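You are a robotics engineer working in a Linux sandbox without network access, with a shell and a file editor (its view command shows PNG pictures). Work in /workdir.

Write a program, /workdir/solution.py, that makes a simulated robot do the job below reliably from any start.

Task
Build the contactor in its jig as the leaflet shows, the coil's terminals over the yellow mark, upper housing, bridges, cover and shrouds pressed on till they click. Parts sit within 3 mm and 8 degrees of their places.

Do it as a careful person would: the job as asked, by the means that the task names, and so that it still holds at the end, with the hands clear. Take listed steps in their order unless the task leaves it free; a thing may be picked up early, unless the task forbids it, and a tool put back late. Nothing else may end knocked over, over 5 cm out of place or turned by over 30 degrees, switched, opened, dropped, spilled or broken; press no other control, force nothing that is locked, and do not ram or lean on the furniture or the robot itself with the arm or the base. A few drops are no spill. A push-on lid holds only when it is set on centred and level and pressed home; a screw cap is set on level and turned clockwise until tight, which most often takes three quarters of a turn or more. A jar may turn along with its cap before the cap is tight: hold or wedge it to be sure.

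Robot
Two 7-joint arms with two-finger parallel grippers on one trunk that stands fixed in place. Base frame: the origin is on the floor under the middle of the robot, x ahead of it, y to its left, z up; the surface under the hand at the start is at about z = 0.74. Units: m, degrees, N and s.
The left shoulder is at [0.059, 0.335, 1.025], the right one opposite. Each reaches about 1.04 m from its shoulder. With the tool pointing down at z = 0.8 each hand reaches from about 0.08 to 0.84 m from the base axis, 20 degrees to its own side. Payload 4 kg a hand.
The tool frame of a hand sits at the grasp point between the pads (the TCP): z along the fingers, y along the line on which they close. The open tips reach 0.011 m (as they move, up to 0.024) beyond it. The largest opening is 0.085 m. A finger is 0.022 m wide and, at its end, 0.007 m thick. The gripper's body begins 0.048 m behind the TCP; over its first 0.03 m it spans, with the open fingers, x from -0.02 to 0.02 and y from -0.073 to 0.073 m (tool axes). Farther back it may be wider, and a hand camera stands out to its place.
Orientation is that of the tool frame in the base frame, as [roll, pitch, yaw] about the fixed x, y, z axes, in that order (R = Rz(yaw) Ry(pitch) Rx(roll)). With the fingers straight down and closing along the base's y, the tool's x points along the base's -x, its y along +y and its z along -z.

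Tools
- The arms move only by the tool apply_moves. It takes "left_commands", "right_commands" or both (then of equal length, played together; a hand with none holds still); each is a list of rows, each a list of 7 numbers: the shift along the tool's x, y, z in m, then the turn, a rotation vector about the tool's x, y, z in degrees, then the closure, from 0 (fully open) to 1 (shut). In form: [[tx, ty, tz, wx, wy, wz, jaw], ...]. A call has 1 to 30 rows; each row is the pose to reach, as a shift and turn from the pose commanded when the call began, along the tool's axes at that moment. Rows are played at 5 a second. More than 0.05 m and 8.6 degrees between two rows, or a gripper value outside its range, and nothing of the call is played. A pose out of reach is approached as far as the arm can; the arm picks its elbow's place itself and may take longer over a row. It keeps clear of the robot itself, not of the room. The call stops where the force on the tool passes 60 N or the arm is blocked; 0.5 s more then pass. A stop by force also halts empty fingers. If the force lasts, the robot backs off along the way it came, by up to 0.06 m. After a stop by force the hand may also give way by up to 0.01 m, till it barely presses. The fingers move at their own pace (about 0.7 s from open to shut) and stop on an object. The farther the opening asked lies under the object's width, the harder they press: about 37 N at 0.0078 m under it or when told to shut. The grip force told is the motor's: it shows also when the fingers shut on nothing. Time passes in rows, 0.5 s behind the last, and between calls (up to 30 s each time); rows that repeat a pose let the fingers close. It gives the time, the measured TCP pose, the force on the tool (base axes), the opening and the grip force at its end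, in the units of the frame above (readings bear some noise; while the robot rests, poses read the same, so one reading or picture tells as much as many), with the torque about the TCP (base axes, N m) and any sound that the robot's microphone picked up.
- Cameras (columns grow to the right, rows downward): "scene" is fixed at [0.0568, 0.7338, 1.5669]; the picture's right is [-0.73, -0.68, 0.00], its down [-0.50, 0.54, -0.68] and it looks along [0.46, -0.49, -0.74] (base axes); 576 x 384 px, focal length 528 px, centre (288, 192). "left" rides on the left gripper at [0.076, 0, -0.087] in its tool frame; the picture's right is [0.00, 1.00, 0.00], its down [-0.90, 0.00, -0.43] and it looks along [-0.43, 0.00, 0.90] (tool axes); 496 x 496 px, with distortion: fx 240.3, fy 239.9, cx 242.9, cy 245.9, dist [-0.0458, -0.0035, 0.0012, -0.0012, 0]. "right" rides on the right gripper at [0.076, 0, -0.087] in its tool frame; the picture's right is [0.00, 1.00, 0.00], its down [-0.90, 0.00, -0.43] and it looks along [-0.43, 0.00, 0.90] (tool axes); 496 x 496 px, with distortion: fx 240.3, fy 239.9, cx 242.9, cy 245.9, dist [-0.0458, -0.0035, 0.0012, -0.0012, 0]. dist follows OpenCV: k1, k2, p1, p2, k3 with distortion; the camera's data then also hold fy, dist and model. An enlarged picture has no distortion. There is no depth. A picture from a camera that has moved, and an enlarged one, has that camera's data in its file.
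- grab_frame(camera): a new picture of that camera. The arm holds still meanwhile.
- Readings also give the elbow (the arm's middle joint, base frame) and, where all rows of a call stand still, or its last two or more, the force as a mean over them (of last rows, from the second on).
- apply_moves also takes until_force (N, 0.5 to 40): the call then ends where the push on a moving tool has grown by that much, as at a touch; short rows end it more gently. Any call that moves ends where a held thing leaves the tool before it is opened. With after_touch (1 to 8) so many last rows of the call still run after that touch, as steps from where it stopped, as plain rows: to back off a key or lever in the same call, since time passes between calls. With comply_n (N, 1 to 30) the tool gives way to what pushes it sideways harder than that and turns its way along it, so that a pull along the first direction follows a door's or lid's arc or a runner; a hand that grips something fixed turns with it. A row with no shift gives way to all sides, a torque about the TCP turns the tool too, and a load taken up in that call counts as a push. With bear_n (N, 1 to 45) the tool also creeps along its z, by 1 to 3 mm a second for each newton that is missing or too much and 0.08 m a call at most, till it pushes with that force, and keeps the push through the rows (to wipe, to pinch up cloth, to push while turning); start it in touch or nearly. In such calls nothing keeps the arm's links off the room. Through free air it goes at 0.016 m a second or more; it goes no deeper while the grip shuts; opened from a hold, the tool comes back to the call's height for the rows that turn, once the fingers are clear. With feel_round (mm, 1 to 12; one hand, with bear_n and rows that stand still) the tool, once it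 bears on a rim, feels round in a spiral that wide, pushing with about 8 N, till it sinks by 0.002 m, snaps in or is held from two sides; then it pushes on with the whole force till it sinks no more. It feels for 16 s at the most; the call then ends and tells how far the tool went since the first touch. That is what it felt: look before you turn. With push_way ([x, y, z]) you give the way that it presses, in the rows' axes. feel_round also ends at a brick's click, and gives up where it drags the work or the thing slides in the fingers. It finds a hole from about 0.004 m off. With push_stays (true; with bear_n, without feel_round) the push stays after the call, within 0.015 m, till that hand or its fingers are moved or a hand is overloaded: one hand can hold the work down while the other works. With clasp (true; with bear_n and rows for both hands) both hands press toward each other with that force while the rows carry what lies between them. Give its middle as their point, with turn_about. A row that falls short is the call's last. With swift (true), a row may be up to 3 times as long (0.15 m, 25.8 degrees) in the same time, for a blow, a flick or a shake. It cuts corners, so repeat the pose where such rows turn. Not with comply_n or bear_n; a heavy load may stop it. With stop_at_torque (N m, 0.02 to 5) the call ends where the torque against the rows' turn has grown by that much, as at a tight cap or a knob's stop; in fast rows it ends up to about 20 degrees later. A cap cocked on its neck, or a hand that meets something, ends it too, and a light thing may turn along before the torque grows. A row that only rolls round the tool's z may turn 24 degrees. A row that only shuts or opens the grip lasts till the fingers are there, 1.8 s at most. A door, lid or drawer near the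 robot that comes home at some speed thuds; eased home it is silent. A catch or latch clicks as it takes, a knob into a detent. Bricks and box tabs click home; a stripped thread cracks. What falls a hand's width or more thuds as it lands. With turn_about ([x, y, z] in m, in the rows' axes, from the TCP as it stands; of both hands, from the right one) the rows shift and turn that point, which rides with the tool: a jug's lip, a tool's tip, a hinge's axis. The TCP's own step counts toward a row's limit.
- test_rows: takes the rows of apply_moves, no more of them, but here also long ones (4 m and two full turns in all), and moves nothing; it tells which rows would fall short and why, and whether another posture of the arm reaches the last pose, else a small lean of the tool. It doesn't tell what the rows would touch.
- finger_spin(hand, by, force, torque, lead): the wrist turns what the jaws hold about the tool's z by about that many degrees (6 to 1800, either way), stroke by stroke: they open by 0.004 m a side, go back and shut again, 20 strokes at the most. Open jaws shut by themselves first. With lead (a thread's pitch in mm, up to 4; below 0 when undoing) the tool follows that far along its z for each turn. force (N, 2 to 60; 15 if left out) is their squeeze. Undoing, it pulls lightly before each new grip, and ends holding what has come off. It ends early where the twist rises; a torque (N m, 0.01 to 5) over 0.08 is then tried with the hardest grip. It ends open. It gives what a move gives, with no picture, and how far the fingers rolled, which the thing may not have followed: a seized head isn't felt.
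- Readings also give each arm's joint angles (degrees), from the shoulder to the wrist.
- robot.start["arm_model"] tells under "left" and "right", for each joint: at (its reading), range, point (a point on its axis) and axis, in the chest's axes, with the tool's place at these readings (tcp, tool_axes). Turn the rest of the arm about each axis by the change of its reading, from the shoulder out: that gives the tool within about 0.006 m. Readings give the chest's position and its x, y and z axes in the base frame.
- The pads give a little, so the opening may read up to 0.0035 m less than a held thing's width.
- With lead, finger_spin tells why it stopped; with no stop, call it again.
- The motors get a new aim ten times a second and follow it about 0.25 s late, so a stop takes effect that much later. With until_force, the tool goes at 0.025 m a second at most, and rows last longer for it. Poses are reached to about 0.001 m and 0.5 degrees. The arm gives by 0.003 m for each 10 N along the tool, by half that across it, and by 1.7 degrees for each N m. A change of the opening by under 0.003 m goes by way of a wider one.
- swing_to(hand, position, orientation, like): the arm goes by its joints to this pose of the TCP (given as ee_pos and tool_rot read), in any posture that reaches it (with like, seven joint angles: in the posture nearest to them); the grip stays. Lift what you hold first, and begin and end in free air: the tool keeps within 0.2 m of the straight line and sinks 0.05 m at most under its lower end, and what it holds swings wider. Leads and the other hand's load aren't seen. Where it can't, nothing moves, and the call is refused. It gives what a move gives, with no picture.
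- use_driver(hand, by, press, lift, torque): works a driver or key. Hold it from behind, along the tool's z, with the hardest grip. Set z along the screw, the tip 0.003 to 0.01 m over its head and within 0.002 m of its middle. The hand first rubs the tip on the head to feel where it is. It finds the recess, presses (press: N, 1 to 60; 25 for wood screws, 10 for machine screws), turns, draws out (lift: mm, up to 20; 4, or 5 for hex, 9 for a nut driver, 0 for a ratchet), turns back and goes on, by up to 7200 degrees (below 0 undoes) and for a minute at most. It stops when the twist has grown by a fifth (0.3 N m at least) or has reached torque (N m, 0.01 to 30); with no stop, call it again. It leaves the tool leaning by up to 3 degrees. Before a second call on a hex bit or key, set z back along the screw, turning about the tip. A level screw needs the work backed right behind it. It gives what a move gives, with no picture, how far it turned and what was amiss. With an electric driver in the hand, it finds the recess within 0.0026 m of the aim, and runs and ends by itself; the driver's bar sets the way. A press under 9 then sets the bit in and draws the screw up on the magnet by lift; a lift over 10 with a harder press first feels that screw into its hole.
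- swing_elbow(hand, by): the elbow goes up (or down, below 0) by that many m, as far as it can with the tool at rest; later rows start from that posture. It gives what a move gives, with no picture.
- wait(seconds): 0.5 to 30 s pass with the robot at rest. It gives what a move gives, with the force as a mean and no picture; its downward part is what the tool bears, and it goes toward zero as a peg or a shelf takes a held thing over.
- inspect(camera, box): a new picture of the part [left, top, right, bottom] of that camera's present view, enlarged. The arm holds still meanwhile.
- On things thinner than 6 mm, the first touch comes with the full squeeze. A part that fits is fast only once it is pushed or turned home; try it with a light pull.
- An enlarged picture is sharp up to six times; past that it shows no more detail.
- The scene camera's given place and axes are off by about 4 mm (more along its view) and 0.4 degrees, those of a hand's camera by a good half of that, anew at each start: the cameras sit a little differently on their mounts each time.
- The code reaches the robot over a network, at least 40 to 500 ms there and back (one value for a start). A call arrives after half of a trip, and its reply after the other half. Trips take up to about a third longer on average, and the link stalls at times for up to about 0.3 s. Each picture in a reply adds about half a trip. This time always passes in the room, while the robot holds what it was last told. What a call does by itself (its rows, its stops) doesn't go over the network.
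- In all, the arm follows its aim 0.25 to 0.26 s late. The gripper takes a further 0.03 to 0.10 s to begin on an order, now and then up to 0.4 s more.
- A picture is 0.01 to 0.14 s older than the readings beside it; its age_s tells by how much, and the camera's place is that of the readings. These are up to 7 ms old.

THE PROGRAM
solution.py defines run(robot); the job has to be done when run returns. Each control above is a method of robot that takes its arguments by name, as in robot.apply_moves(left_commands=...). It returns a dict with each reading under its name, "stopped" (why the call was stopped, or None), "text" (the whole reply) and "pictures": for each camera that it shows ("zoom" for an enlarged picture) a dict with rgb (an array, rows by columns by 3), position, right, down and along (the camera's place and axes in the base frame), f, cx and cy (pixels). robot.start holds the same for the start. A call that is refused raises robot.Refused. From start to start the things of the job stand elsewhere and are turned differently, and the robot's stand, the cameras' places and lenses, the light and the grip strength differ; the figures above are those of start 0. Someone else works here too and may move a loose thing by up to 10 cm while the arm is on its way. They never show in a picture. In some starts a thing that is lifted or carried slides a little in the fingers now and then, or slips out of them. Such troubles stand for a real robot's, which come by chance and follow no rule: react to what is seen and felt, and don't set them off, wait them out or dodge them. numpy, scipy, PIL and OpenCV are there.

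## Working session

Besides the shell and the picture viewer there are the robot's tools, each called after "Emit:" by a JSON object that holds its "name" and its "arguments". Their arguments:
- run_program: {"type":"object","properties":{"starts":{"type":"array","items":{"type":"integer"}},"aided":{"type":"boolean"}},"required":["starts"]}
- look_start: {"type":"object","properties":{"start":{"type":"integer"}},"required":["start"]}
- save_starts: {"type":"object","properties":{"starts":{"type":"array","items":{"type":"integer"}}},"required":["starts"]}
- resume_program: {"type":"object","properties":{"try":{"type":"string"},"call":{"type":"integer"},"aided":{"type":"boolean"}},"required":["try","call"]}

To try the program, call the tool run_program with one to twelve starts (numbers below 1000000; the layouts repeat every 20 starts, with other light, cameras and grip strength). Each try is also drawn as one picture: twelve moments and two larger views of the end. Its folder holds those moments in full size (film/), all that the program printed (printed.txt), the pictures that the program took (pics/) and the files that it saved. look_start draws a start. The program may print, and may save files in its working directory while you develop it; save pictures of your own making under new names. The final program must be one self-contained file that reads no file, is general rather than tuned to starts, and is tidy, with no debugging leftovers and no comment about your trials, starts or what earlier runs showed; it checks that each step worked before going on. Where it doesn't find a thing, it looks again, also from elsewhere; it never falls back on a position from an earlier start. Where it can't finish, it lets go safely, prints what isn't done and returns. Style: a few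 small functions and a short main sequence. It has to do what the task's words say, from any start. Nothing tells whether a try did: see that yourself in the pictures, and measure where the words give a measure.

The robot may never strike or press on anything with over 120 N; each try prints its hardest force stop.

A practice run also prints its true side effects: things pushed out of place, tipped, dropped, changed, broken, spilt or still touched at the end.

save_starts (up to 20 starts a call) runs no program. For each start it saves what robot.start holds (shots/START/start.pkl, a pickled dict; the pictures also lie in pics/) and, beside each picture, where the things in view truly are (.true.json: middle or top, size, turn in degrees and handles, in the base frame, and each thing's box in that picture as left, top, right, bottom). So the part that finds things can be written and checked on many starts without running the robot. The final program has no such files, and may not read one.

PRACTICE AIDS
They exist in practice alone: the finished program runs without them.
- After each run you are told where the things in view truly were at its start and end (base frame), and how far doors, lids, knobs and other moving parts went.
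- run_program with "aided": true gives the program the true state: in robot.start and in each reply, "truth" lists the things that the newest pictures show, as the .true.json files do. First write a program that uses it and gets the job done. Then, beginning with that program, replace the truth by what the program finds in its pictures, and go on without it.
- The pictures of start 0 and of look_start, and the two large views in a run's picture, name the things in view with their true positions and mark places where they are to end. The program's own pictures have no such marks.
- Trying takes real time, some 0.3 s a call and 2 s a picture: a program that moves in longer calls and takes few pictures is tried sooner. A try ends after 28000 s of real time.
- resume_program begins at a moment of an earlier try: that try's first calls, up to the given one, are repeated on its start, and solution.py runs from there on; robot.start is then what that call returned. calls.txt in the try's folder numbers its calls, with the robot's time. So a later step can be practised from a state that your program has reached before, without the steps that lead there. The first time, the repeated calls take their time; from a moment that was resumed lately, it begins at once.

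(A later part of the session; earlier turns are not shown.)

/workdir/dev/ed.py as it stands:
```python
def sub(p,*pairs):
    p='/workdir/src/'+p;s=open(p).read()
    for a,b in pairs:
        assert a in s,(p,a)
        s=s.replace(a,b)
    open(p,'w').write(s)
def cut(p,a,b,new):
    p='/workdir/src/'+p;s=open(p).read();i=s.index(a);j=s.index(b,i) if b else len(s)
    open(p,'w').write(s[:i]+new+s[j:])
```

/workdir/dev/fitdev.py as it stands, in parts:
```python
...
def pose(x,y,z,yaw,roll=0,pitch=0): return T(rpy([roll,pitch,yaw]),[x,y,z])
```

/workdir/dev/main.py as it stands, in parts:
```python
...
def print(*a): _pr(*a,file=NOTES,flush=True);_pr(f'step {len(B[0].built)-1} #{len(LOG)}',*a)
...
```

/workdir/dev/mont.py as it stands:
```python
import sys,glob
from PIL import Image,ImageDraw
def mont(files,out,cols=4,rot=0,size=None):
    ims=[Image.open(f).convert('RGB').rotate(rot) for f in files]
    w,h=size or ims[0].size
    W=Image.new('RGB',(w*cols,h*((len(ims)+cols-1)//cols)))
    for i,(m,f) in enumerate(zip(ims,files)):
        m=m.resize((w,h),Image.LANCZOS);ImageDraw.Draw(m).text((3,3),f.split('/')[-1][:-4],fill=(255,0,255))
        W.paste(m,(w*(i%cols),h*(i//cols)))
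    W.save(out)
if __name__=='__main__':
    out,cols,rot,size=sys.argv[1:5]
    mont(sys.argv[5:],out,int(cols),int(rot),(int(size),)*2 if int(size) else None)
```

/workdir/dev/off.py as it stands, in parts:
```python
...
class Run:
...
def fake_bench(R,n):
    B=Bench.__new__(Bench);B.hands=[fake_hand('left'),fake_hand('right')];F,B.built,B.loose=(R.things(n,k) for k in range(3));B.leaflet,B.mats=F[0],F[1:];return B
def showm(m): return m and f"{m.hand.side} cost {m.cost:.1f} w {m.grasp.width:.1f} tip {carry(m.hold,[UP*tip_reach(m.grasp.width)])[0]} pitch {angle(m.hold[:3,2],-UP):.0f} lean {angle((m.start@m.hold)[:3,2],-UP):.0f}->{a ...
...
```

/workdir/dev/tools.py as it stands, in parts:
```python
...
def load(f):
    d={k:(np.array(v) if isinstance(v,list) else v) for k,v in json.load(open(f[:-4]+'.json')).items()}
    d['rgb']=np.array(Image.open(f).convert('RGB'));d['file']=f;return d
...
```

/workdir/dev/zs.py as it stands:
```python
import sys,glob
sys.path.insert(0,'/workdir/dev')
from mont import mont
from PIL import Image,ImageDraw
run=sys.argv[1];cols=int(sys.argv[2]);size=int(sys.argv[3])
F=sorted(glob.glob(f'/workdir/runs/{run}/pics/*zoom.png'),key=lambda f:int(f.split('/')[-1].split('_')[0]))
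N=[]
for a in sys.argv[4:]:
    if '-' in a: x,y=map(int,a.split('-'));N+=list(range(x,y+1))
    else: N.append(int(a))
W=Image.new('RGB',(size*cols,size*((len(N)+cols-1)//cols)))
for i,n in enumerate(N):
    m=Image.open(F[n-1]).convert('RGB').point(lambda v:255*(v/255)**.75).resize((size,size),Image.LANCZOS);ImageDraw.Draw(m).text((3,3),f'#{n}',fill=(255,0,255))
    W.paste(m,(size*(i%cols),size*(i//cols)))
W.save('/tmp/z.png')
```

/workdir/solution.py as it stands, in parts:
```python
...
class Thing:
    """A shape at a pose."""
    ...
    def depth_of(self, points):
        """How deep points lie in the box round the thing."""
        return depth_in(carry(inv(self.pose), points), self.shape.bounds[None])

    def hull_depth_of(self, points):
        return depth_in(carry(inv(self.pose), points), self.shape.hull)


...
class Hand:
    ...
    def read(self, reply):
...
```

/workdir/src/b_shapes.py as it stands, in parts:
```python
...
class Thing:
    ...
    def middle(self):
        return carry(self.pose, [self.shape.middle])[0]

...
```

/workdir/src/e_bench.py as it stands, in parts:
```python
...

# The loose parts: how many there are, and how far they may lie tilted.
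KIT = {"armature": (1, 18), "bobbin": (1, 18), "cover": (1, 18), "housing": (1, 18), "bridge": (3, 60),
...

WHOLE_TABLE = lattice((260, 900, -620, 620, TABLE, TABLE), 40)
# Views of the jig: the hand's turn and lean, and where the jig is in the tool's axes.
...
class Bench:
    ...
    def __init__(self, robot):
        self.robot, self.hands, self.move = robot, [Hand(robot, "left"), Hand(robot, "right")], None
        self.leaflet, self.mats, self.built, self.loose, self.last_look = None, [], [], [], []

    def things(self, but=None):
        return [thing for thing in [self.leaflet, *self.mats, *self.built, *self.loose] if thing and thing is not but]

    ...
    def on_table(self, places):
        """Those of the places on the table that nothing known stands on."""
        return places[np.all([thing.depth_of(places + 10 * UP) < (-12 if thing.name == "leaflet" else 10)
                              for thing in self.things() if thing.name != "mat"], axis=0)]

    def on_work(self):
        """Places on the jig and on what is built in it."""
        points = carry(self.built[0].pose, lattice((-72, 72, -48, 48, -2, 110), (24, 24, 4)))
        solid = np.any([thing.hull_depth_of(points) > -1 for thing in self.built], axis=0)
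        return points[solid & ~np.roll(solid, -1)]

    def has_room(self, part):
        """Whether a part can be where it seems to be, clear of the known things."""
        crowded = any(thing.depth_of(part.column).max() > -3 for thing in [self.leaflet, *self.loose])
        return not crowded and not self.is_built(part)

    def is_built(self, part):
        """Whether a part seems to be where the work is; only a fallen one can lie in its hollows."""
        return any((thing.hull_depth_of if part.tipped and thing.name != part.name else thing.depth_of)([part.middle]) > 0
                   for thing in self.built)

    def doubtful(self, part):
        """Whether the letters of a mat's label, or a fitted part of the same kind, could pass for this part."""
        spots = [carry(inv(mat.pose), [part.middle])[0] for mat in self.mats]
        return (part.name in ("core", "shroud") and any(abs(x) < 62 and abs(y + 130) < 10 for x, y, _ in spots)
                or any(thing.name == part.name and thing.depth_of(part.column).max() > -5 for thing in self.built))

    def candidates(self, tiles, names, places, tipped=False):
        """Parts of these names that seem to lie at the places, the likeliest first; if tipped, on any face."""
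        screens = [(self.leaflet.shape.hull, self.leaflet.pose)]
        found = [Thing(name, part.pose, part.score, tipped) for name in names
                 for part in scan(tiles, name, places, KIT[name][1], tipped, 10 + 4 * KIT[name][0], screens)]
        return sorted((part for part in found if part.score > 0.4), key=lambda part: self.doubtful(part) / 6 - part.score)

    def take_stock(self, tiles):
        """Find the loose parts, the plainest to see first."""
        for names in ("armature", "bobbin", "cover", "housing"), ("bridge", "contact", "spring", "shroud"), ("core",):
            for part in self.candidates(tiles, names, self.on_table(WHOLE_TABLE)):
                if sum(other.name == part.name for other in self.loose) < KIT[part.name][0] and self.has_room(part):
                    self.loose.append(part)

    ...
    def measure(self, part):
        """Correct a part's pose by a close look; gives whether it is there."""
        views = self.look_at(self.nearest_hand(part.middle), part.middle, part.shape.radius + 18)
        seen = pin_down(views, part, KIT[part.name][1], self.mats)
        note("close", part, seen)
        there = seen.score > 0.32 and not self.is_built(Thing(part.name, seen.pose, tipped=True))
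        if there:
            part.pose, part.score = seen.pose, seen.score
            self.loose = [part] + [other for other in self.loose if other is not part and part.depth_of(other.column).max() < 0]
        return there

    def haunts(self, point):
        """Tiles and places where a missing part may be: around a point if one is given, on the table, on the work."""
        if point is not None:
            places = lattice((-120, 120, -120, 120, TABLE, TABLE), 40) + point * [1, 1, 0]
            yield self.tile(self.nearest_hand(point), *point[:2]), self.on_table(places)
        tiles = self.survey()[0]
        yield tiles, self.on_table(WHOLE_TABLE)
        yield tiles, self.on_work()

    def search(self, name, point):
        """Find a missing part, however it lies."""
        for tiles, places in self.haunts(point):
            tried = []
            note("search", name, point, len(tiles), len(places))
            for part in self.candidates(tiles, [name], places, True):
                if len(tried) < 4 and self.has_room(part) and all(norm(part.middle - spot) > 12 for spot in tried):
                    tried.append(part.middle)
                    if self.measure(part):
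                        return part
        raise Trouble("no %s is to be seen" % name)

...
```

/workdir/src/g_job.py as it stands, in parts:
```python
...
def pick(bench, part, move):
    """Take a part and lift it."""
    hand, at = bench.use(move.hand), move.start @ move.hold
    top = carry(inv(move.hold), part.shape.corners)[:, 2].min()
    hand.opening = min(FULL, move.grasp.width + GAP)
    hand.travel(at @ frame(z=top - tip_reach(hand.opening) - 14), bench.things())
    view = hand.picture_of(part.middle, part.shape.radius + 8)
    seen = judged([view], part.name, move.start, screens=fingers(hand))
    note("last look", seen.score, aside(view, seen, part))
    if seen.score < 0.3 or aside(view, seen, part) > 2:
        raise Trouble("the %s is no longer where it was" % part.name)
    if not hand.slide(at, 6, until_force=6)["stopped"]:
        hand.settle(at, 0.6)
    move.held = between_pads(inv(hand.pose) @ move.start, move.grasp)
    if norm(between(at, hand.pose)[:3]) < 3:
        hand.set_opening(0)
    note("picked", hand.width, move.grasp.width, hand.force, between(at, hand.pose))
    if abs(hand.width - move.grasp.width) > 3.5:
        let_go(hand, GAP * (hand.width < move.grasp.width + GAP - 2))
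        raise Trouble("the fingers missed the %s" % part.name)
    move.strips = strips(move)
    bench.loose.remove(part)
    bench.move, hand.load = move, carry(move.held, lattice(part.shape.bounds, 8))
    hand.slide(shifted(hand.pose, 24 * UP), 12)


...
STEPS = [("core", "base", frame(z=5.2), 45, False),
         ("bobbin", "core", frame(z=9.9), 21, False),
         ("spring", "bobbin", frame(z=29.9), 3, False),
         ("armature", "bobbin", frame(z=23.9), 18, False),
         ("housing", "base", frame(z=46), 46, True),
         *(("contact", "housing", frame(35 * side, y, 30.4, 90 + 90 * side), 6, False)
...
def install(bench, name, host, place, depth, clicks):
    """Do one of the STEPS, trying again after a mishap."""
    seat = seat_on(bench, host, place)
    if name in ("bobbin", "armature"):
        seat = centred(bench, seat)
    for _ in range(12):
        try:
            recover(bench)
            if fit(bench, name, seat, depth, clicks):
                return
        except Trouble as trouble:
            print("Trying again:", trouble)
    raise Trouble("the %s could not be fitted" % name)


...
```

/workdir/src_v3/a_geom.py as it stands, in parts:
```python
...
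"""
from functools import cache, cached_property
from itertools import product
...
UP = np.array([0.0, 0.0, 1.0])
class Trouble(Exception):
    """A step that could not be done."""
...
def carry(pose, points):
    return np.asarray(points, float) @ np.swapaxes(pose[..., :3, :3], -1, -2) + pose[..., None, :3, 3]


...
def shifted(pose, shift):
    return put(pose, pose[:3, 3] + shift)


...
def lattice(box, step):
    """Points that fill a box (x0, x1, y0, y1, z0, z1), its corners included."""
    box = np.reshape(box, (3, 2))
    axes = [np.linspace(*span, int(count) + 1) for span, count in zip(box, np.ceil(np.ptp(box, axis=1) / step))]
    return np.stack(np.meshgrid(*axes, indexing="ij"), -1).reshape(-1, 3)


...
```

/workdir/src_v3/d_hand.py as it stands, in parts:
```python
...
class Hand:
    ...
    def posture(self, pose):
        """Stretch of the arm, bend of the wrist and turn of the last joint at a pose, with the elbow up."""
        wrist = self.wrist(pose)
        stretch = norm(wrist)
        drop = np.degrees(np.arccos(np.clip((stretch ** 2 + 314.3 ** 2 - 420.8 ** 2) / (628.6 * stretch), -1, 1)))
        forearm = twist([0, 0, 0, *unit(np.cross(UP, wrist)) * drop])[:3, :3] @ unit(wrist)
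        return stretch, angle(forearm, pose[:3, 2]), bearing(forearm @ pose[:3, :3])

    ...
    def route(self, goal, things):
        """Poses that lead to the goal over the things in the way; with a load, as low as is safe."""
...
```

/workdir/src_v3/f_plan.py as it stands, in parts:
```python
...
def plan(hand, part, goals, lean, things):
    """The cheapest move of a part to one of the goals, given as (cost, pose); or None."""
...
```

```bash
cd /workdir; python - <<'E'
exec(open('dev/ed.py').read())
cut('e_bench.py','# The loose parts','WHOLE_TABLE =','''# The loose parts: how many there are, how far they may lie tilted, and the least score of a close look.
Kind = namedtuple("Kind", "count tilt score")
KIT = {"core": Kind(1, 18, 0.32), "bobbin": Kind(1, 18, 0.32), "spring": Kind(1, 30, 0.44),
       "armature": Kind(1, 18, 0.32), "housing": Kind(1, 18, 0.35), "contact": Kind(6, 180, 0.34),
       "bridge": Kind(3, 60, 0.38), "cover": Kind(1, 18, 0.4), "shroud": Kind(2, 18, 0.37)}

''')
sub('a_geom.py',('from functools','from collections import namedtuple\nfrom functools'))
cut('e_bench.py','    def has_room','    def doubtful','''    def stands_free(self, part):
        """Whether a part seems to lie clear of the known things."""
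        return all(thing.depth_of(part.column).max() < -3 for thing in [self.leaflet, *self.built, *self.loose])

    def is_possible(self, part):
        """Whether a part is neither a fitted one of its kind, nor sunk in the work, nor where grasps found nothing."""
        sunk = np.max([thing.hull_depth_of(carry(part.pose, part.shape.edges)) for thing in self.built], axis=0) > 2
        fitted = any(thing.name == part.name and thing.depth_of([part.middle]) > 0 for thing in self.built)
        misses = sum(miss.name == part.name and norm(miss.middle - part.middle) < 6 for miss in self.misses)
        return sunk.mean() < 0.25 and not fitted and misses < 3

''')
sub('e_bench.py',('KIT[name][1]','KIT[name].tilt'),('KIT[name][0]','KIT[name].count'),('KIT[part.name][0] and self.has_room(part)','KIT[part.name].count and self.stands_free(part)'),('KIT[part.name][1]','KIT[part.name].tilt'),
('seen.score > 0.32 and not self.is_built(Thing(part.name, seen.pose, tipped=True))','seen.score > KIT[part.name].score and self.is_possible(seen)'),
('self.last_look = None, [], [], [], []','self.last_look, self.misses = None, [], [], [], [], []'),
('''        """Tiles and places where a missing part may be: around a point if one is given, on the table, on the work."""''','''        """Tiles, places and a test for a missing part: around a point if one is given, on the table, on the work."""'''),
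('''*point[:2]), self.on_table(places)
''','''*point[:2]), self.on_table(places), self.stands_free
'''),
('''        yield tiles, self.on_table(WHOLE_TABLE)
        yield tiles, self.on_work()
''','''        yield tiles, self.on_table(WHOLE_TABLE), self.stands_free
        yield tiles, self.on_work(), self.is_possible
'''),
('for tiles, places in self.haunts(point):','for tiles, places, plausible in self.haunts(point):'),
('len(tried) < 4 and self.has_room(part) and','len(tried) < 4 and plausible(part) and'))
sub('g_job.py',('''        raise Trouble("the fingers missed''','''        bench.misses.append(Thing(part.name, part.pose))
        raise Trouble("the fingers missed'''),('for _ in range(12):','for _ in range(14):'))
E
./mk.sh; grep -n "has_room\|is_built\|furniture\[" solution.py
```

```text
(no output)
```

Emit:
{"name": "run_program", "arguments": {"starts": [3,10,12,15,16,19], "aided": true}}

```text
start 3: the program ran to its end; ended at 1017 s after 507 calls; force stops 0; side effects: none; picture: runs/022_start3/film.png
truly, at the start (base frame, m): magnet core middle [0.685, -0.063, 0.755], turned 6.0 degrees; blue bobbin middle [0.489, 0.266, 0.764], turned 95.0 degrees; return spring middle [0.471, 0.018, 0.746], turned -81.0 degrees; red armature middle [0.517, 0.098, 0.774], turned -88.0 degrees; fixed contact middle [0.553, -0.189, 0.747], turned -106.0 degrees; fixed contact middle [0.651, -0.54, 0.747], turned -74.0 degrees; fixed contact middle [0.671, -0.222, 0.755], turned -5.0 degrees; fixed contact middle [0.662, -0.431, 0.755], turned -165.0 degrees; fixed contact middle [0.639, -0.365, 0.755], turned -176.0 degrees; fixed contact middle [0.505, -0.539, 0.747], turned -170.0 degrees; upper housing middle [0.628, 0.128, 0.768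], turned -67.0 degrees; contact bridge middle [0.531, -0.372, 0.755], turned -14.0 degrees; contact bridge middle [0.374, -0.341, 0.747], turned 11.0 degrees; contact bridge middle [0.684, -0.138, 0.747], turned 12.0 degrees; arc cover middle [0.612, 0.231, 0.759], turned -13.0 degrees; terminal shroud middle [0.439, -0.126, 0.751], turned -59.0 degrees
truly, at the end (base frame, m): magnet core middle [0.59, -0.076, 0.77], turned -90.0 degrees; blue bobbin middle [0.589, -0.076, 0.781], turned -90.0 degrees; return spring middle [0.59, -0.076, 0.801], turned -96.0 degrees; red armature middle [0.591, -0.076, 0.815], turned -90.0 degrees; fixed contact middle [0.572, -0.102, 0.834], turned -89.0 degrees; fixed contact middle [0.59, -0.102, 0.834], turned -90.0 degrees; fixed contact middle [0.573, -0.049, 0.834], turned 90.0 degrees; fixed contact middle [0.607, -0.048, 0.834], turned 91.0 degrees; fixed contact middle [0.607, -0.102, 0.834], turned -89.0 degrees; fixed contact middle [0.549, -0.384, 0.754], turned -142.0 degrees; upper housing middle [0.59, -0.075, 0.817], turned -90.0 degrees; contact bridge middle [0.53, -0.371, 0.755], turned -11.0 degrees; contact bridge middle [0.374, -0.341, 0.747], turned 11.0 degrees; contact bridge middle [0.684, -0.138, 0.747], turned 12.0 degrees; arc cover middle [0.612, 0.231, 0.759], turned -13.0 degrees; terminal shroud middle [0.439, -0.126, 0.751], turned -59.0 degrees
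step 0 #41 Trying again: the core has slid in the fingers
step 1 #53 Trying again: the bobbin has slid in the fingers
step 9 #113 Trying again: the right hand did not get there (None)
step 10 #124 Trying again: the right hand did not get there (stopped in row 16 (right hand): the held thing left the tool; the commanded pose is now the measured one)
step 10 #135 Trying again: the contact is no longer where it was
step 10 #138 Trying again: the contact is no longer where it was
step 10 #141 Trying again: the contact is no longer where it was
step 10 #144 Trying again: the contact is no longer where it was
step 10 #147 Trying again: the contact is no longer where it was
step 10 #150 Trying again: the contact is no longer where it was
step 10 #153 Trying again: the contact is no longer where it was
step 10 #156 Trying again: the contact is no longer where it was
step 10 #159 Trying again: the contact is no longer where it was
step 10 #162 Trying again: the contact is no longer where it was
step 10 #165 Trying again: the contact is no longer where it was
step 10 #168 Trying again: the contact is no longer where it was
step 10 #168 Stopped: the contact could not be fitted
step 10 #168 Not fitted: contact, bridge, bridge, bridge, cover, shroud, shroud

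start 10: the program ran to its end; ended at 1007 s after 662 calls; force stops 0; side effects: none; picture: runs/022_start10/film.png
truly, at the start (base frame, m): magnet core middle [0.464, 0.093, 0.755], turned 143.0 degrees; blue bobbin middle [0.631, 0.155, 0.762], turned 64.0 degrees; return spring middle [0.552, 0.28, 0.754], turned 69.0 degrees; red armature middle [0.758, 0.018, 0.766], turned -67.0 degrees; fixed contact middle [0.705, -0.339, 0.755], turned -91.0 degrees; fixed contact middle [0.488, -0.032, 0.747], turned -157.0 degrees; fixed contact middle [0.552, -0.001, 0.747], turned -92.0 degrees; fixed contact middle [0.64, -0.452, 0.747], turned 159.0 degrees; fixed contact middle [0.426, -0.279, 0.747], turned -21.0 degrees; fixed contact middle [0.538, -0.348, 0.755], turned 124.0 degrees; upper housing middle [0.49, 0.222, 0.768], turned 97.0 degrees; contact bridge middle [0.667, -0.086, 0.747], turned 35.0 degrees; contact bridge middle [0.468, -0.207, 0.753], turned -35.0 degrees; contact bridge middle [0.472, -0.333, 0.753], turned 6.0 degrees; arc cover middle [0.757, 0.434, 0.756], turned 85.0 degrees; terminal shroud middle [0.732, -0.112, 0.751], turned -118.0 degrees
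truly, at the end (base frame, m): magnet core middle [0.64, 0.024, 0.77], turned 90.0 degrees; blue bobbin middle [0.638, 0.025, 0.781], turned -91.0 degrees; return spring middle [0.641, 0.026, 0.801], turned -19.0 degrees; red armature middle [0.64, 0.025, 0.815], turned -90.0 degrees; fixed contact middle [0.623, 0.052, 0.834], turned 90.0 degrees; fixed contact middle [0.624, -0.002, 0.834], turned -90.0 degrees; fixed contact middle [0.641, 0.051, 0.834], turned 91.0 degrees; fixed contact middle [0.64, -0.002, 0.834], turned -90.0 degrees; fixed contact middle [0.657, -0.002, 0.834], turned -89.0 degrees; fixed contact middle [0.658, 0.052, 0.834], turned 90.0 degrees; upper housing middle [0.64, 0.025, 0.817], turned 90.0 degrees; contact bridge middle [0.64, 0.025, 0.84], turned 90.0 degrees; contact bridge middle [0.623, 0.025, 0.84], turned 91.0 degrees; contact bridge middle [0.657, 0.025, 0.84], turned 91.0 degrees; arc cover middle [0.64, 0.025, 0.843], turned 90.0 degrees; terminal shroud middle [0.64, -0.011, 0.838], turned -90.0 degrees
step 5 #76 Trying again: the contact has slid in the fingers
step 6 #88 Trying again: the contact is no longer where it was
step 6 #98 Trying again: the contact does not sit in its place
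step 7 #109 Trying again: the contact does not sit in its place
step 17 #183 The contactor is built.

start 12: the program ran to its end; ended at 812 s after 564 calls; force stops 0; side effects: none; picture: runs/022_start12/film.png
truly, at the start (base frame, m): magnet core middle [0.532, 0.503, 0.763], turned -124.0 degrees; blue bobbin middle [0.439, 0.438, 0.756], turned -9.0 degrees; return spring middle [0.418, 0.121, 0.746], turned -109.0 degrees; red armature middle [0.517, 0.065, 0.766], turned -81.0 degrees; fixed contact middle [0.486, 0.217, 0.747], turned -154.0 degrees; fixed contact middle [0.578, -0.195, 0.755], turned -54.0 degrees; fixed contact middle [0.594, -0.244, 0.755], turned 33.0 degrees; fixed contact middle [0.48, -0.126, 0.755], turned -62.0 degrees; fixed contact middle [0.455, -0.07, 0.751], turned -14.0 degrees; fixed contact middle [0.741, -0.222, 0.755], turned -65.0 degrees; upper housing middle [0.732, 0.342, 0.768], turned -29.0 degrees; contact bridge middle [0.686, 0.003, 0.751], turned -98.0 degrees; contact bridge middle [0.686, -0.189, 0.755], turned 142.0 degrees; contact bridge middle [0.694, -0.251, 0.755], turned 157.0 degrees; arc cover middle [0.606, 0.401, 0.759], turned 3.0 degrees; terminal shroud middle [0.519, -0.313, 0.751], turned 16.0 degrees
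truly, at the end (base frame, m): magnet core middle [0.64, 0.126, 0.77], turned -90.0 degrees; blue bobbin middle [0.639, 0.126, 0.781], turned -89.0 degrees; return spring middle [0.641, 0.126, 0.801], turned 40.0 degrees; red armature middle [0.64, 0.125, 0.815], turned -89.0 degrees; fixed contact middle [0.624, 0.097, 0.834], turned -90.0 degrees; fixed contact middle [0.656, 0.151, 0.834], turned 90.0 degrees; fixed contact middle [0.64, 0.151, 0.834], turned 89.0 degrees; fixed contact middle [0.657, 0.097, 0.834], turned -89.0 degrees; fixed contact middle [0.623, 0.152, 0.834], turned 90.0 degrees; fixed contact middle [0.64, 0.097, 0.834], turned -90.0 degrees; upper housing middle [0.64, 0.125, 0.817], turned -90.0 degrees; contact bridge middle [0.64, 0.125, 0.84], turned -89.0 degrees; contact bridge middle [0.623, 0.125, 0.84], turned 92.0 degrees; contact bridge middle [0.657, 0.125, 0.84], turned 91.0 degrees; arc cover middle [0.64, 0.125, 0.843], turned -90.0 degrees; terminal shroud middle [0.64, 0.16, 0.838], turned -90.0 degrees
step 17 #158 The contactor is built.

start 15: the program ran to its end; ended at 1039 s after 649 calls; force stops 0; side effects: none; picture: runs/022_start15/film.png
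truly, at the start (base frame, m): magnet core middle [0.51, 0.181, 0.763], turned 29.0 degrees; blue bobbin middle [0.351, 0.323, 0.764], turned -59.0 degrees; return spring middle [0.284, 0.095, 0.746], turned -11.0 degrees; red armature middle [0.597, 0.034, 0.766], turned 118.0 degrees; fixed contact middle [0.315, -0.062, 0.747], turned 1.0 degrees; fixed contact middle [0.523, -0.334, 0.755], turned 157.0 degrees; fixed contact middle [0.297, -0.452, 0.747], turned 102.0 degrees; fixed contact middle [0.415, -0.4, 0.755], turned -46.0 degrees; fixed contact middle [0.546, -0.22, 0.755], turned -77.0 degrees; fixed contact middle [0.309, -0.128, 0.747], turned 79.0 degrees; upper housing middle [0.368, 0.027, 0.76], turned -101.0 degrees; contact bridge middle [0.28, 0.011, 0.747], turned -4.0 degrees; contact bridge middle [0.456, -0.143, 0.747], turned 36.0 degrees; contact bridge middle [0.328, -0.227, 0.754], turned -171.0 degrees; arc cover middle [0.404, 0.149, 0.759], turned -31.0 degrees; terminal shroud middle [0.461, -0.214, 0.759], turned -167.0 degrees
truly, at the end (base frame, m): magnet core middle [0.491, -0.025, 0.77], turned -90.0 degrees; blue bobbin middle [0.49, -0.024, 0.781], turned -90.0 degrees; return spring middle [0.492, -0.024, 0.801], turned 37.0 degrees; red armature middle [0.491, -0.025, 0.815], turned 88.0 degrees; fixed contact middle [0.473, -0.052, 0.834], turned -90.0 degrees; fixed contact middle [0.507, 0.002, 0.834], turned 90.0 degrees; fixed contact middle [0.491, 0.002, 0.834], turned 90.0 degrees; fixed contact middle [0.49, -0.053, 0.834], turned -90.0 degrees; fixed contact middle [0.473, 0.002, 0.834], turned 90.0 degrees; fixed contact middle [0.507, -0.052, 0.834], turned -91.0 degrees; upper housing middle [0.49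, -0.025, 0.817], turned -90.0 degrees; contact bridge middle [0.508, -0.025, 0.84], turned 88.0 degrees; contact bridge middle [0.491, -0.025, 0.84], turned 89.0 degrees; contact bridge middle [0.474, -0.024, 0.84], turned 88.0 degrees; arc cover middle [0.49, -0.025, 0.843], turned -90.0 degrees; terminal shroud middle [0.49, -0.061, 0.838], turned -90.0 degrees
step 0 #42 Trying again: the core has slid in the fingers
step 4 #75 Trying again: the housing has slid in the fingers
step 4 #79 Trying again: the left hand did not get there (stopped in row 11 (left hand): the held thing left the tool; the commanded pose is now the measured one)
step 10 #127 Trying again: the contact has slid in the fingers
step 12 #147 Trying again: the bridge is no longer where it was
step 17 #185 The contactor is built.

start 16: the program ran to its end; ended at 1024 s after 713 calls; force stops 0; side effects: none; picture: runs/022_start16/film.png
truly, at the start (base frame, m): magnet core middle [0.484, 0.07, 0.755], turned 171.0 degrees; blue bobbin middle [0.77, 0.374, 0.756], turned 90.0 degrees; return spring middle [0.379, 0.183, 0.746], turned 28.0 degrees; red armature middle [0.614, 0.379, 0.766], turned -55.0 degrees; fixed contact middle [0.388, -0.366, 0.747], turned 142.0 degrees; fixed contact middle [0.652, -0.248, 0.755], turned 79.0 degrees; fixed contact middle [0.73, -0.289, 0.747], turned -94.0 degrees; fixed contact middle [0.461, 0.023, 0.747], turned -54.0 degrees; fixed contact middle [0.389, -0.047, 0.747], turned -128.0 degrees; fixed contact middle [0.697, -0.041, 0.747], turned -54.0 degrees; upper housing middle [0.68, 0.176, 0.768], turned -135.0 degrees; contact bridge middle [0.557, -0.239, 0.755], turned -19.0 degrees; contact bridge middle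 [0.394, -0.12, 0.747], turned -51.0 degrees; contact bridge middle [0.733, -0.21, 0.747], turned -112.0 degrees; arc cover middle [0.409, 0.322, 0.757], turned -169.0 degrees; terminal shroud middle [0.628, -0.182, 0.755], turned 30.0 degrees
truly, at the end (base frame, m): magnet core middle [0.59, -0.025, 0.77], turned 90.0 degrees; blue bobbin middle [0.588, -0.025, 0.781], turned -90.0 degrees; return spring middle [0.59, -0.026, 0.801], turned 48.0 degrees; red armature middle [0.59, -0.024, 0.815], turned -90.0 degrees; fixed contact middle [0.589, 0.002, 0.834], turned 90.0 degrees; fixed contact middle [0.606, 0.001, 0.834], turned 90.0 degrees; fixed contact middle [0.589, -0.053, 0.834], turned -90.0 degrees; fixed contact middle [0.572, 0.002, 0.834], turned 90.0 degrees; fixed contact middle [0.606, -0.053, 0.834], turned -91.0 degrees; fixed contact middle [0.573, -0.053, 0.834], turned -90.0 degrees; upper housing middle [0.59, -0.025, 0.817], turned 90.0 degrees; contact bridge middle [0.59, -0.024, 0.84], turned -90.0 degrees; contact bridge middle [0.573, -0.024, 0.84], turned -91.0 degrees; contact bridge middle [0.607, -0.025, 0.84], turned 90.0 degrees; arc cover middle [0.59, -0.025, 0.843], turned -91.0 degrees; terminal shroud middle [0.59, -0.061, 0.838], turned 90.0 degrees
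step 0 #40 Trying again: the left hand did not get there (stopped in row 2 (left hand): the held thing left the tool; the commanded pose is now the measured one)
step 0 #47 Trying again: the core has slid in the fingers
step 6 #94 Trying again: the contact has slid in the fingers
step 13 #148 Trying again: the right hand did not get there (stopped in row 7 (right hand): the held thing left the tool; the commanded pose is now the measured one)
step 13 #155 Trying again: the bridge has slid in the fingers
step 17 #186 The contactor is built.

start 19: the program ran to its end; ended at 872 s after 567 calls; force stops 0; side effects: none; picture: runs/022_start19/film.png
truly, at the start (base frame, m): magnet core middle [0.747, -0.03, 0.755], turned -130.0 degrees; blue bobbin middle [0.478, 0.18, 0.764], turned 166.0 degrees; return spring middle [0.757, 0.198, 0.751], turned -58.0 degrees; red armature middle [0.45, 0.403, 0.766], turned -155.0 degrees; fixed contact middle [0.83, -0.258, 0.747], turned -172.0 degrees; fixed contact middle [0.445, 0.001, 0.747], turned 63.0 degrees; fixed contact middle [0.594, -0.168, 0.755], turned 81.0 degrees; fixed contact middle [0.541, 0.037, 0.747], turned 148.0 degrees; fixed contact middle [0.691, -0.143, 0.755], turned 157.0 degrees; fixed contact middle [0.72, -0.396, 0.747], turned 14.0 degrees; upper housing middle [0.567, 0.431, 0.765], turned -23.0 degrees; contact bridge middle [0.473, -0.189, 0.755], turned 94.0 degrees; contact bridge middle [0.528, -0.024, 0.747], turned 50.0 degrees; contact bridge middle [0.558, -0.349, 0.755], turned 154.0 degrees; arc cover middle [0.799, 0.294, 0.751], turned 175.0 degrees; terminal shroud middle [0.483, -0.3, 0.755], turned -72.0 degrees
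truly, at the end (base frame, m): magnet core middle [0.641, 0.025, 0.77], turned -90.0 degrees; blue bobbin middle [0.639, 0.025, 0.781], turned -90.0 degrees; return spring middle [0.641, 0.025, 0.801], turned -26.0 degrees; red armature middle [0.64, 0.025, 0.815], turned 89.0 degrees; fixed contact middle [0.641, -0.002, 0.834], turned -90.0 degrees; fixed contact middle [0.657, 0.052, 0.834], turned 90.0 degrees; fixed contact middle [0.657, -0.001, 0.834], turned -90.0 degrees; fixed contact middle [0.624, 0.052, 0.834], turned 91.0 degrees; fixed contact middle [0.624, -0.002, 0.834], turned -91.0 degrees; fixed contact middle [0.64, 0.052, 0.834], turned 91.0 degrees; upper housing middle [0.64, 0.025, 0.817], turned -90.0 degrees; contact bridge middle [0.623, 0.025, 0.84], turned 89.0 degrees; contact bridge middle [0.64, 0.025, 0.84], turned 89.0 degrees; contact bridge middle [0.657, 0.024, 0.84], turned 90.0 degrees; arc cover middle [0.64, 0.025, 0.843], turned 90.0 degrees; terminal shroud middle [0.641, -0.011, 0.838], turned -90.0 degrees
step 5 #77 Trying again: the contact has slid in the fingers
step 17 #166 The contactor is built.
```

```bash
cd /workdir; ls -d runs/022*; tail -qn1 runs/022*/notes.txt; grep -n "" runs/022_start3/notes.txt | sed -n '/== 9/,$p' | cut -d: -f2- | cut -c1-230 | head -60
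```

```text
runs/022_start10
runs/022_start12
runs/022_start15
runs/022_start16
runs/022_start19
runs/022_start3
#183 real 1887.08 cpu 160.06 MB 888
#158 real 1544.78 cpu 123.43 MB 533
#185 real 1962.46 cpu 167.42 MB 543
#186 real 1877.00 cpu 153.28 MB 553
#166 real 1656.07 cpu 132.55 MB 540
#168 real 1734.15 cpu 209.36 MB 688
#109 == 9 contact 622.90
#109 host housing 0.48 [-0.2  0.1 -0.   0.  -0.   0.1]
#111 flat 740.00 0.53 0.55
#111 close <contact 0.66 (651.1 -539.5 745.9) yaw 108.8 tilt 4.2> <contact 0.53 (650.4 -539.6 747.2) yaw 105.0 tilt 0.0>
#111 plan True (right 43.74 13.60 [[ 0.  -4.4 11.3]] 37.50 0.00)
#112 last look 0.56 0.38
#112 picked 13.90 13.60 [ 1.6  0.  -1.3] [-0.4  0.2 -0.5  0.3 -0.3  0.2]
#113 FELL SHORT [ 35.5  25.6   6.7   0.5   0.1 -34.7] [  56.7  110.2  143.7  118.  -119.3  117.1  175.5] (409.93 19.84 64.99) [ 580.1 -110.2  875.4] clock: 662.0 left_ee_pos: [0.3294, 0.5406, 1.0495] left_tool_rot: [-179.7, 0.3, 3
Trying again: the right hand did not get there (None)
#113 set down [ 0.3 -0.2  0.2 -0.2 -0.2  0.2] [ 0.  -0.1  0.2]
#113 swung [ 0.5 -0.1  0.5 -0.2 -0.1 -0.2] 22.40
#115 flat 748.00 0.52 0.55
#115 close <contact 1.00 (598.8 -259.6 755.5) yaw 20.2 tilt 0.3> <contact 0.52 (599.1 -260.4 755.2) yaw 19.8 tilt 0.0>
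#115 plan True (right 37.35 13.60 [[ 0.   4.5 11.9]] 22.50 0.00)
#116 last look 0.53 0.46
#116 picked 14.30 13.60 [ 0.1 -0.5  0.4] [-0.5 -0.1 -0.3 -0.5 -0.5 -0.2]
#118 in hand 14.30 0.00 0.74 0.74
#118 down (0 0) [-0.1 -0.2 -0.3 -0.2  0.2  0.1] [ 0.7 -0.3  4.9]
#118 swung [ 0.4  0.7  1.3 -0.1 -0.1  0.3] 27.90
#120 placed 0.61 [ 0.1  0.4 -0.5  1.7  0.6  0.7]
#120 == 10 contact 721.80
#120 host housing 0.53 [ 0.2 -0.1 -0.   0.  -0.  -0.2]
#122 flat 740.00 0.53 0.56
#122 close <contact 0.70 (505.1 -539.9 747.2) yaw 9.7 tilt 2.2> <contact 0.53 (504.7 -539.8 747.2) yaw 9.6 tilt 0.0>
#122 plan True (right 37.36 13.60 [[ 0.   4.4 11.3]] 37.50 0.00)
#123 last look 0.54 0.34
#123 picked 13.80 13.60 [-0.2  0.  -0.6] [-0.5 -0.2 -0.3 -0.1  0.2 -0.1]
#124 ! 749.80 None stopped in row 16 (right hand): the held thing left the tool; the commanded pose is now th
#124 FELL SHORT [  50.2 -342.5  108.9   44.2   35.8  161.4] [-16.6  41.4  13.  101.2 -44.8  53.9  58.7] (451.66 25.22 74.79) [579.4 -40.4 875.5] clock: 749.8 left_ee_pos: [0.3294, 0.5409, 1.0494] left_tool_rot: [-179.7, 0.3, 30.1]
Trying again: the right hand did not get there (stopped in row 16 (right hand): the held thing left the tool; the commanded pose is now the measured one)
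#124 lost <contact 0.00 (533.2 -376.3 800.2) yaw 91.3 tilt 50.6> 0.00
#125 search contact [ 520.5 -424.7  748.1] 1 49
#127 flat 748.00 0.57 0.59
#127 close <contact 0.65 (552.7 -384.8 757.7) yaw -156.4 tilt 91.5> <contact 0.57 (549.4 -379.3 753.9) yaw 110.0 tilt 90.0>
#127 plan False (right 202.46 13.60 [[ 0.  -6.8 13.4]] 127.50 90.00)
#128 last look 0.63 0.94
#128 picked 15.40 13.60 [1.  0.3 4.3] [ 0.4 -1.1 -1.9 -0.2  0.2 -0.3]
#129 ! 787.90 None stopped in row 3 (right hand): the held thing left the tool; the commanded pose is now the
#129 set down [-0.6  6.  -0.4 -0.   0.   0. ] [0.  0.2 0.7]
#129 swung [ 0.5  0.5 -0.7 -0.   0.2 -0.2] 20.40
#131 flat 748.00 -0.40 -0.35
#131 close <contact 1.00 (569.4 -260.0 747.9) yaw -0.0 tilt 90.0> <contact -0.40 (553.8 -275.6 755.2) yaw 1.9 tilt 0.0>
#132 search contact [ 569.4 -260.   747.9] 1 49
#134 flat 748.00 0.59 0.60
#134 close <contact 0.50 (553.4 -379.9 764.2) yaw -90.6 tilt 76.6> <contact 0.59 (549.0 -383.5 753.9) yaw 38.4 tilt 90.0>
#134 plan False (right 54.60 13.60 [[ 0.  -6.3  5. ]] 45.00 20.00)
#135 last look 0.21 0.66
Trying again: the contact is no longer where it was
#137 flat 748.00 0.49 0.54
#137 close <contact 0.59 (549.0 -383.5 753.9) yaw 38.4 tilt 90.0> <contact 0.49 (549.3 -382.7 753.9) yaw 38.5 tilt 90.0>
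#137 plan False (right 54.54 13.60 [[ 0.  -6.3  5. ]] 45.00 20.00)
#138 last look 0.22 1.06
Trying again: the contact is no longer where it was
#140 flat 748.00 0.57 0.52
#140 close <contact 0.49 (549.3 -382.7 753.9) yaw 38.5 tilt 90.0> <contact 0.57 (549.3 -383.2 753.9) yaw 38.2 tilt 90.0>
#140 plan False (right 54.53 13.60 [[ 0.  -6.3  5. ]] 45.00 20.00)
#141 last look 0.25 0.75
Trying again: the contact is no longer where it was
#143 flat 748.00 0.54 0.55
#143 close <contact 0.57 (549.3 -383.2 753.9) yaw 38.2 tilt 90.0> <contact 0.54 (549.8 -383.3 753.9) yaw 38.1 tilt 90.0>
```

```bash
cd /workdir; python dev/zs.py 022_start3 4 380 126 127 128 129 133 134 135 138; grep -h "FELL SHORT\|swung" runs/022*/notes.txt | awk '{print $NF, $2}' | sort -n | awk '$2=="swung"{printf "%s ",$1}'
```

```text
-51.50 -50.90 -45.70 -36.60 -36.60 -34.30 -33.60 -24.50 -22.40 -22.40 -22.30 -21.30 -16.90 -16.00 -15.60 -14.70 -12.40 -11.10 -6.60 -5.40 13.50 18.30 18.90 19.60 20.40 22.40 24.90 25.10 25.80 27.90 28.20 35.20 36.10 36.20 37.20 37.90 38.00 38.30 38.70 39.80 39.90 40.00 40.90 41.50 48.70 48.70 49.10 50.50 50.90 51.00 51.40 55.90 58.10 59.80 
```

View /tmp/z.png

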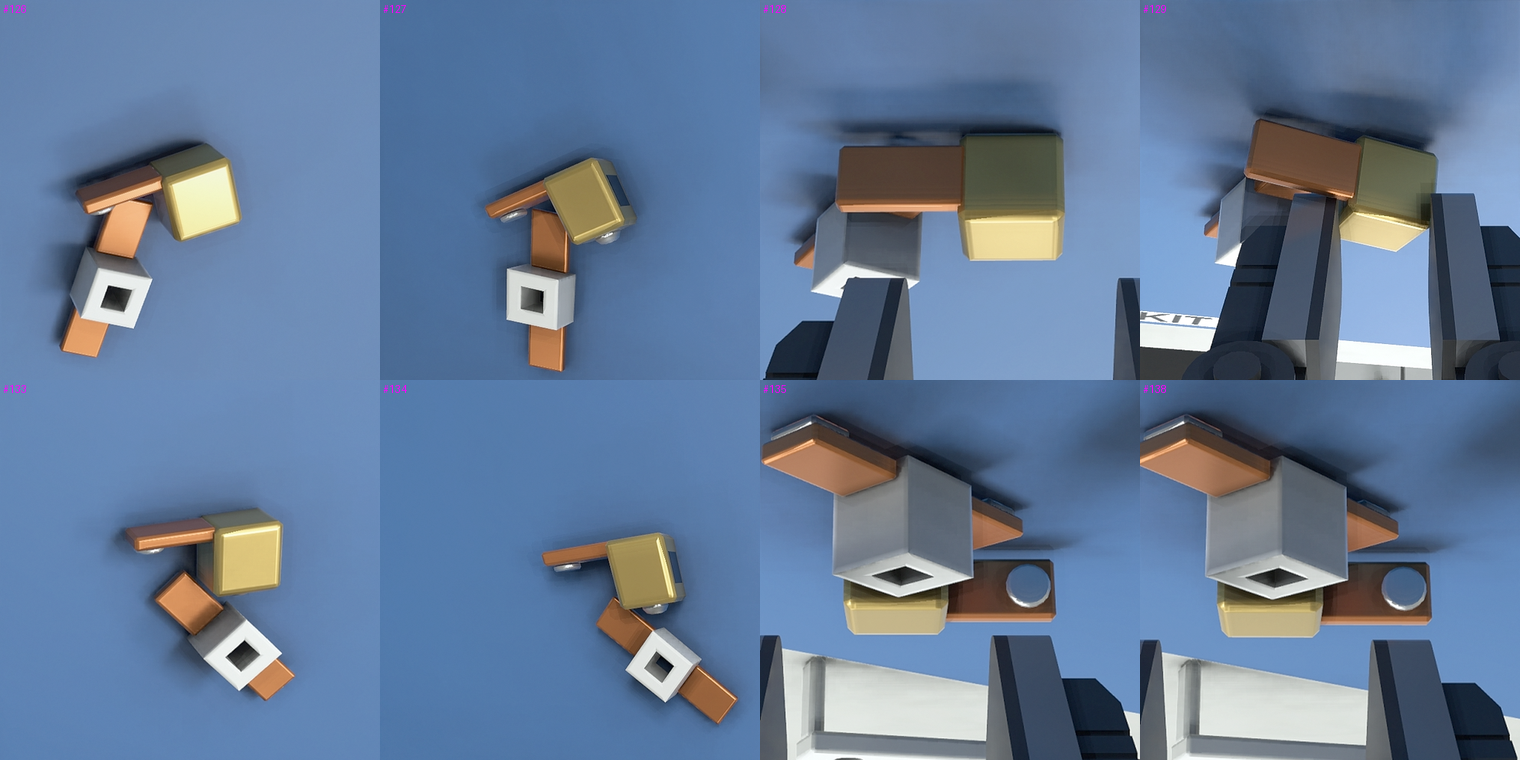

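```bash
cd /workdir; grep -h "FELL SHORT" runs/01[57]*/notes.txt runs/022*/notes.txt | cut -c1-135 | awk 'NR<=0'; for f in runs/01[57]*/notes.txt runs/022*/notes.txt; do grep -B1 "did not get there (None)" $f | grep FELL | cut -c1-150; done; cat > /tmp/a.py <<'E'
exec(open('/workdir/dev/off.py').read())
R=Run('022_start3');B=fake_bench(R,111);h=B.hands[1]
part=[t for t in R.things(112,2) if t.name=='contact' and t.middle[1]<-530 and t.middle[0]>600][0];B.loose=[t for t in R.things(112,2) if norm(t.middle-part.middle)>1]
seat=[t for t in B.built if t.name=='housing'][0].pose@STEPS[9][2]
m=plan(h,part,[(0,seat)],40,B.things());print(showm(m))
h.pose=shifted(m.start@m.hold,24*UP);h.opening=0;h.width=14;h.load=carry(inv(m.hold),lattice(part.shape.bounds,8));h.joints=[0]*6+[-h.sign*h.posture(h.pose)[2]]
print(np.array([h.posture(p) for p in [h.pose]+h.route(shifted(seat,18*UP)@m.hold,B.things())]).round().T)
E
python /tmp/a.py; python - <<'E'
import pickle
s=pickle.load(open('/workdir/shots/0/start.pkl','rb'));print([j['range'] for j in s['arm_model']['right']['joints']] if 'joints' in s['arm_model']['right'] else s['arm_model']['right'])
E
```

```text
#113 FELL SHORT [ 35.5  25.6   6.7   0.5   0.1 -34.7] [  56.7  110.2  143.7  118.  -119.3  117.1  175.5] (409.93 19.84 64.99) [ 580.1 -110.2  875.4] c
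right cost 43.7 w 13.6 tip [ 0.   -4.42 11.3 ] pitch 38 lean 37->38 goal tilt 0
[[ 480.  474.  467.  465.  463.  457.  451.  445.  440.  435.  430.  425.  420.  415.  410.  405.  400.  396.  392.  388.  384.  381.  378.  375.  373.  370.  368.
   366.  364.  363.  362.  361.  361.  360.  360.  360.  361.  361.  362.  363.  365.  367.  368.  371.  374.  378.  383.  389.  392.  397.  400.  403.  407.  411.
   415.  411.]
 [  28.   27.   26.   26.   26.   25.   24.   24.   23.   22.   22.   21.   20.   20.   19.   19.   20.   19.   19.   19.   20.   20.   20.   20.   20.   21.   21.
    21.   21.   21.   21.   20.   20.   20.   20.   20.   20.   20.   20.   21.   21.   21.   21.   20.   18.   16.   14.   13.   14.   15.   16.   17.   18.   19.
    20.   20.]
 [ -59.  -51.  -42.  -41.  -40.  -32.  -23.  -14.   -8.    0.    9.   18.   27.   36.   46.   59.   71.   81.   90.   99.  111.  121.  130.  139.  148.  158.  167.
   176. -176. -167. -159. -151. -142. -133. -125. -116. -108.  -99.  -90.  -82.  -73.  -64.  -56.  -45.  -35.  -23.   -7.   12.   21.   35.   43.   51.   59.   66.
    74.   66.]]
{'at': [10.87, 20.73, -27.76, 77.96, 9.55, 83.61, 141.85], 'range': [[-175.0, 175.0], [-126.0, 126.0], [-175.0, 175.0], [2.0, 145.0], [-175.0, 175.0], [-117.0, 117.0], [-175.0, 175.0]], 'point': [[0.06, -0.33, -0.1284], [0.061, -0.3353, 0.0], [0.1353, -0.3275, 0.1968], [0.2047, -0.3084, 0.3946], [0.3638, -0.1755, 0.3724], [0.4465, -0.1103, 0.3607], [0.4464, -0.1102, 0.1932]], 'axis': [[0.0, 0.0, 1.0], [-0.1886, 0.9821, 0.0], [-0.3476, -0.0667, -0.9353], [-0.5947, 0.7869, 0.1649], [-0.7815, -0.6139, 0.1112], [-0.6177, 0.7864, -0.0001], [-0.0001, 0.0, 1.0]], 'slides': [False, False, False, False, False, False, False], 'tcp': [0.4464, -0.1102, 0.0512], 'tool_axes': [[-1.0, 0.0, -0.0001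], [0.0, 1.0, 0.0], [0.0001, 0.0, -1.0]]}
```

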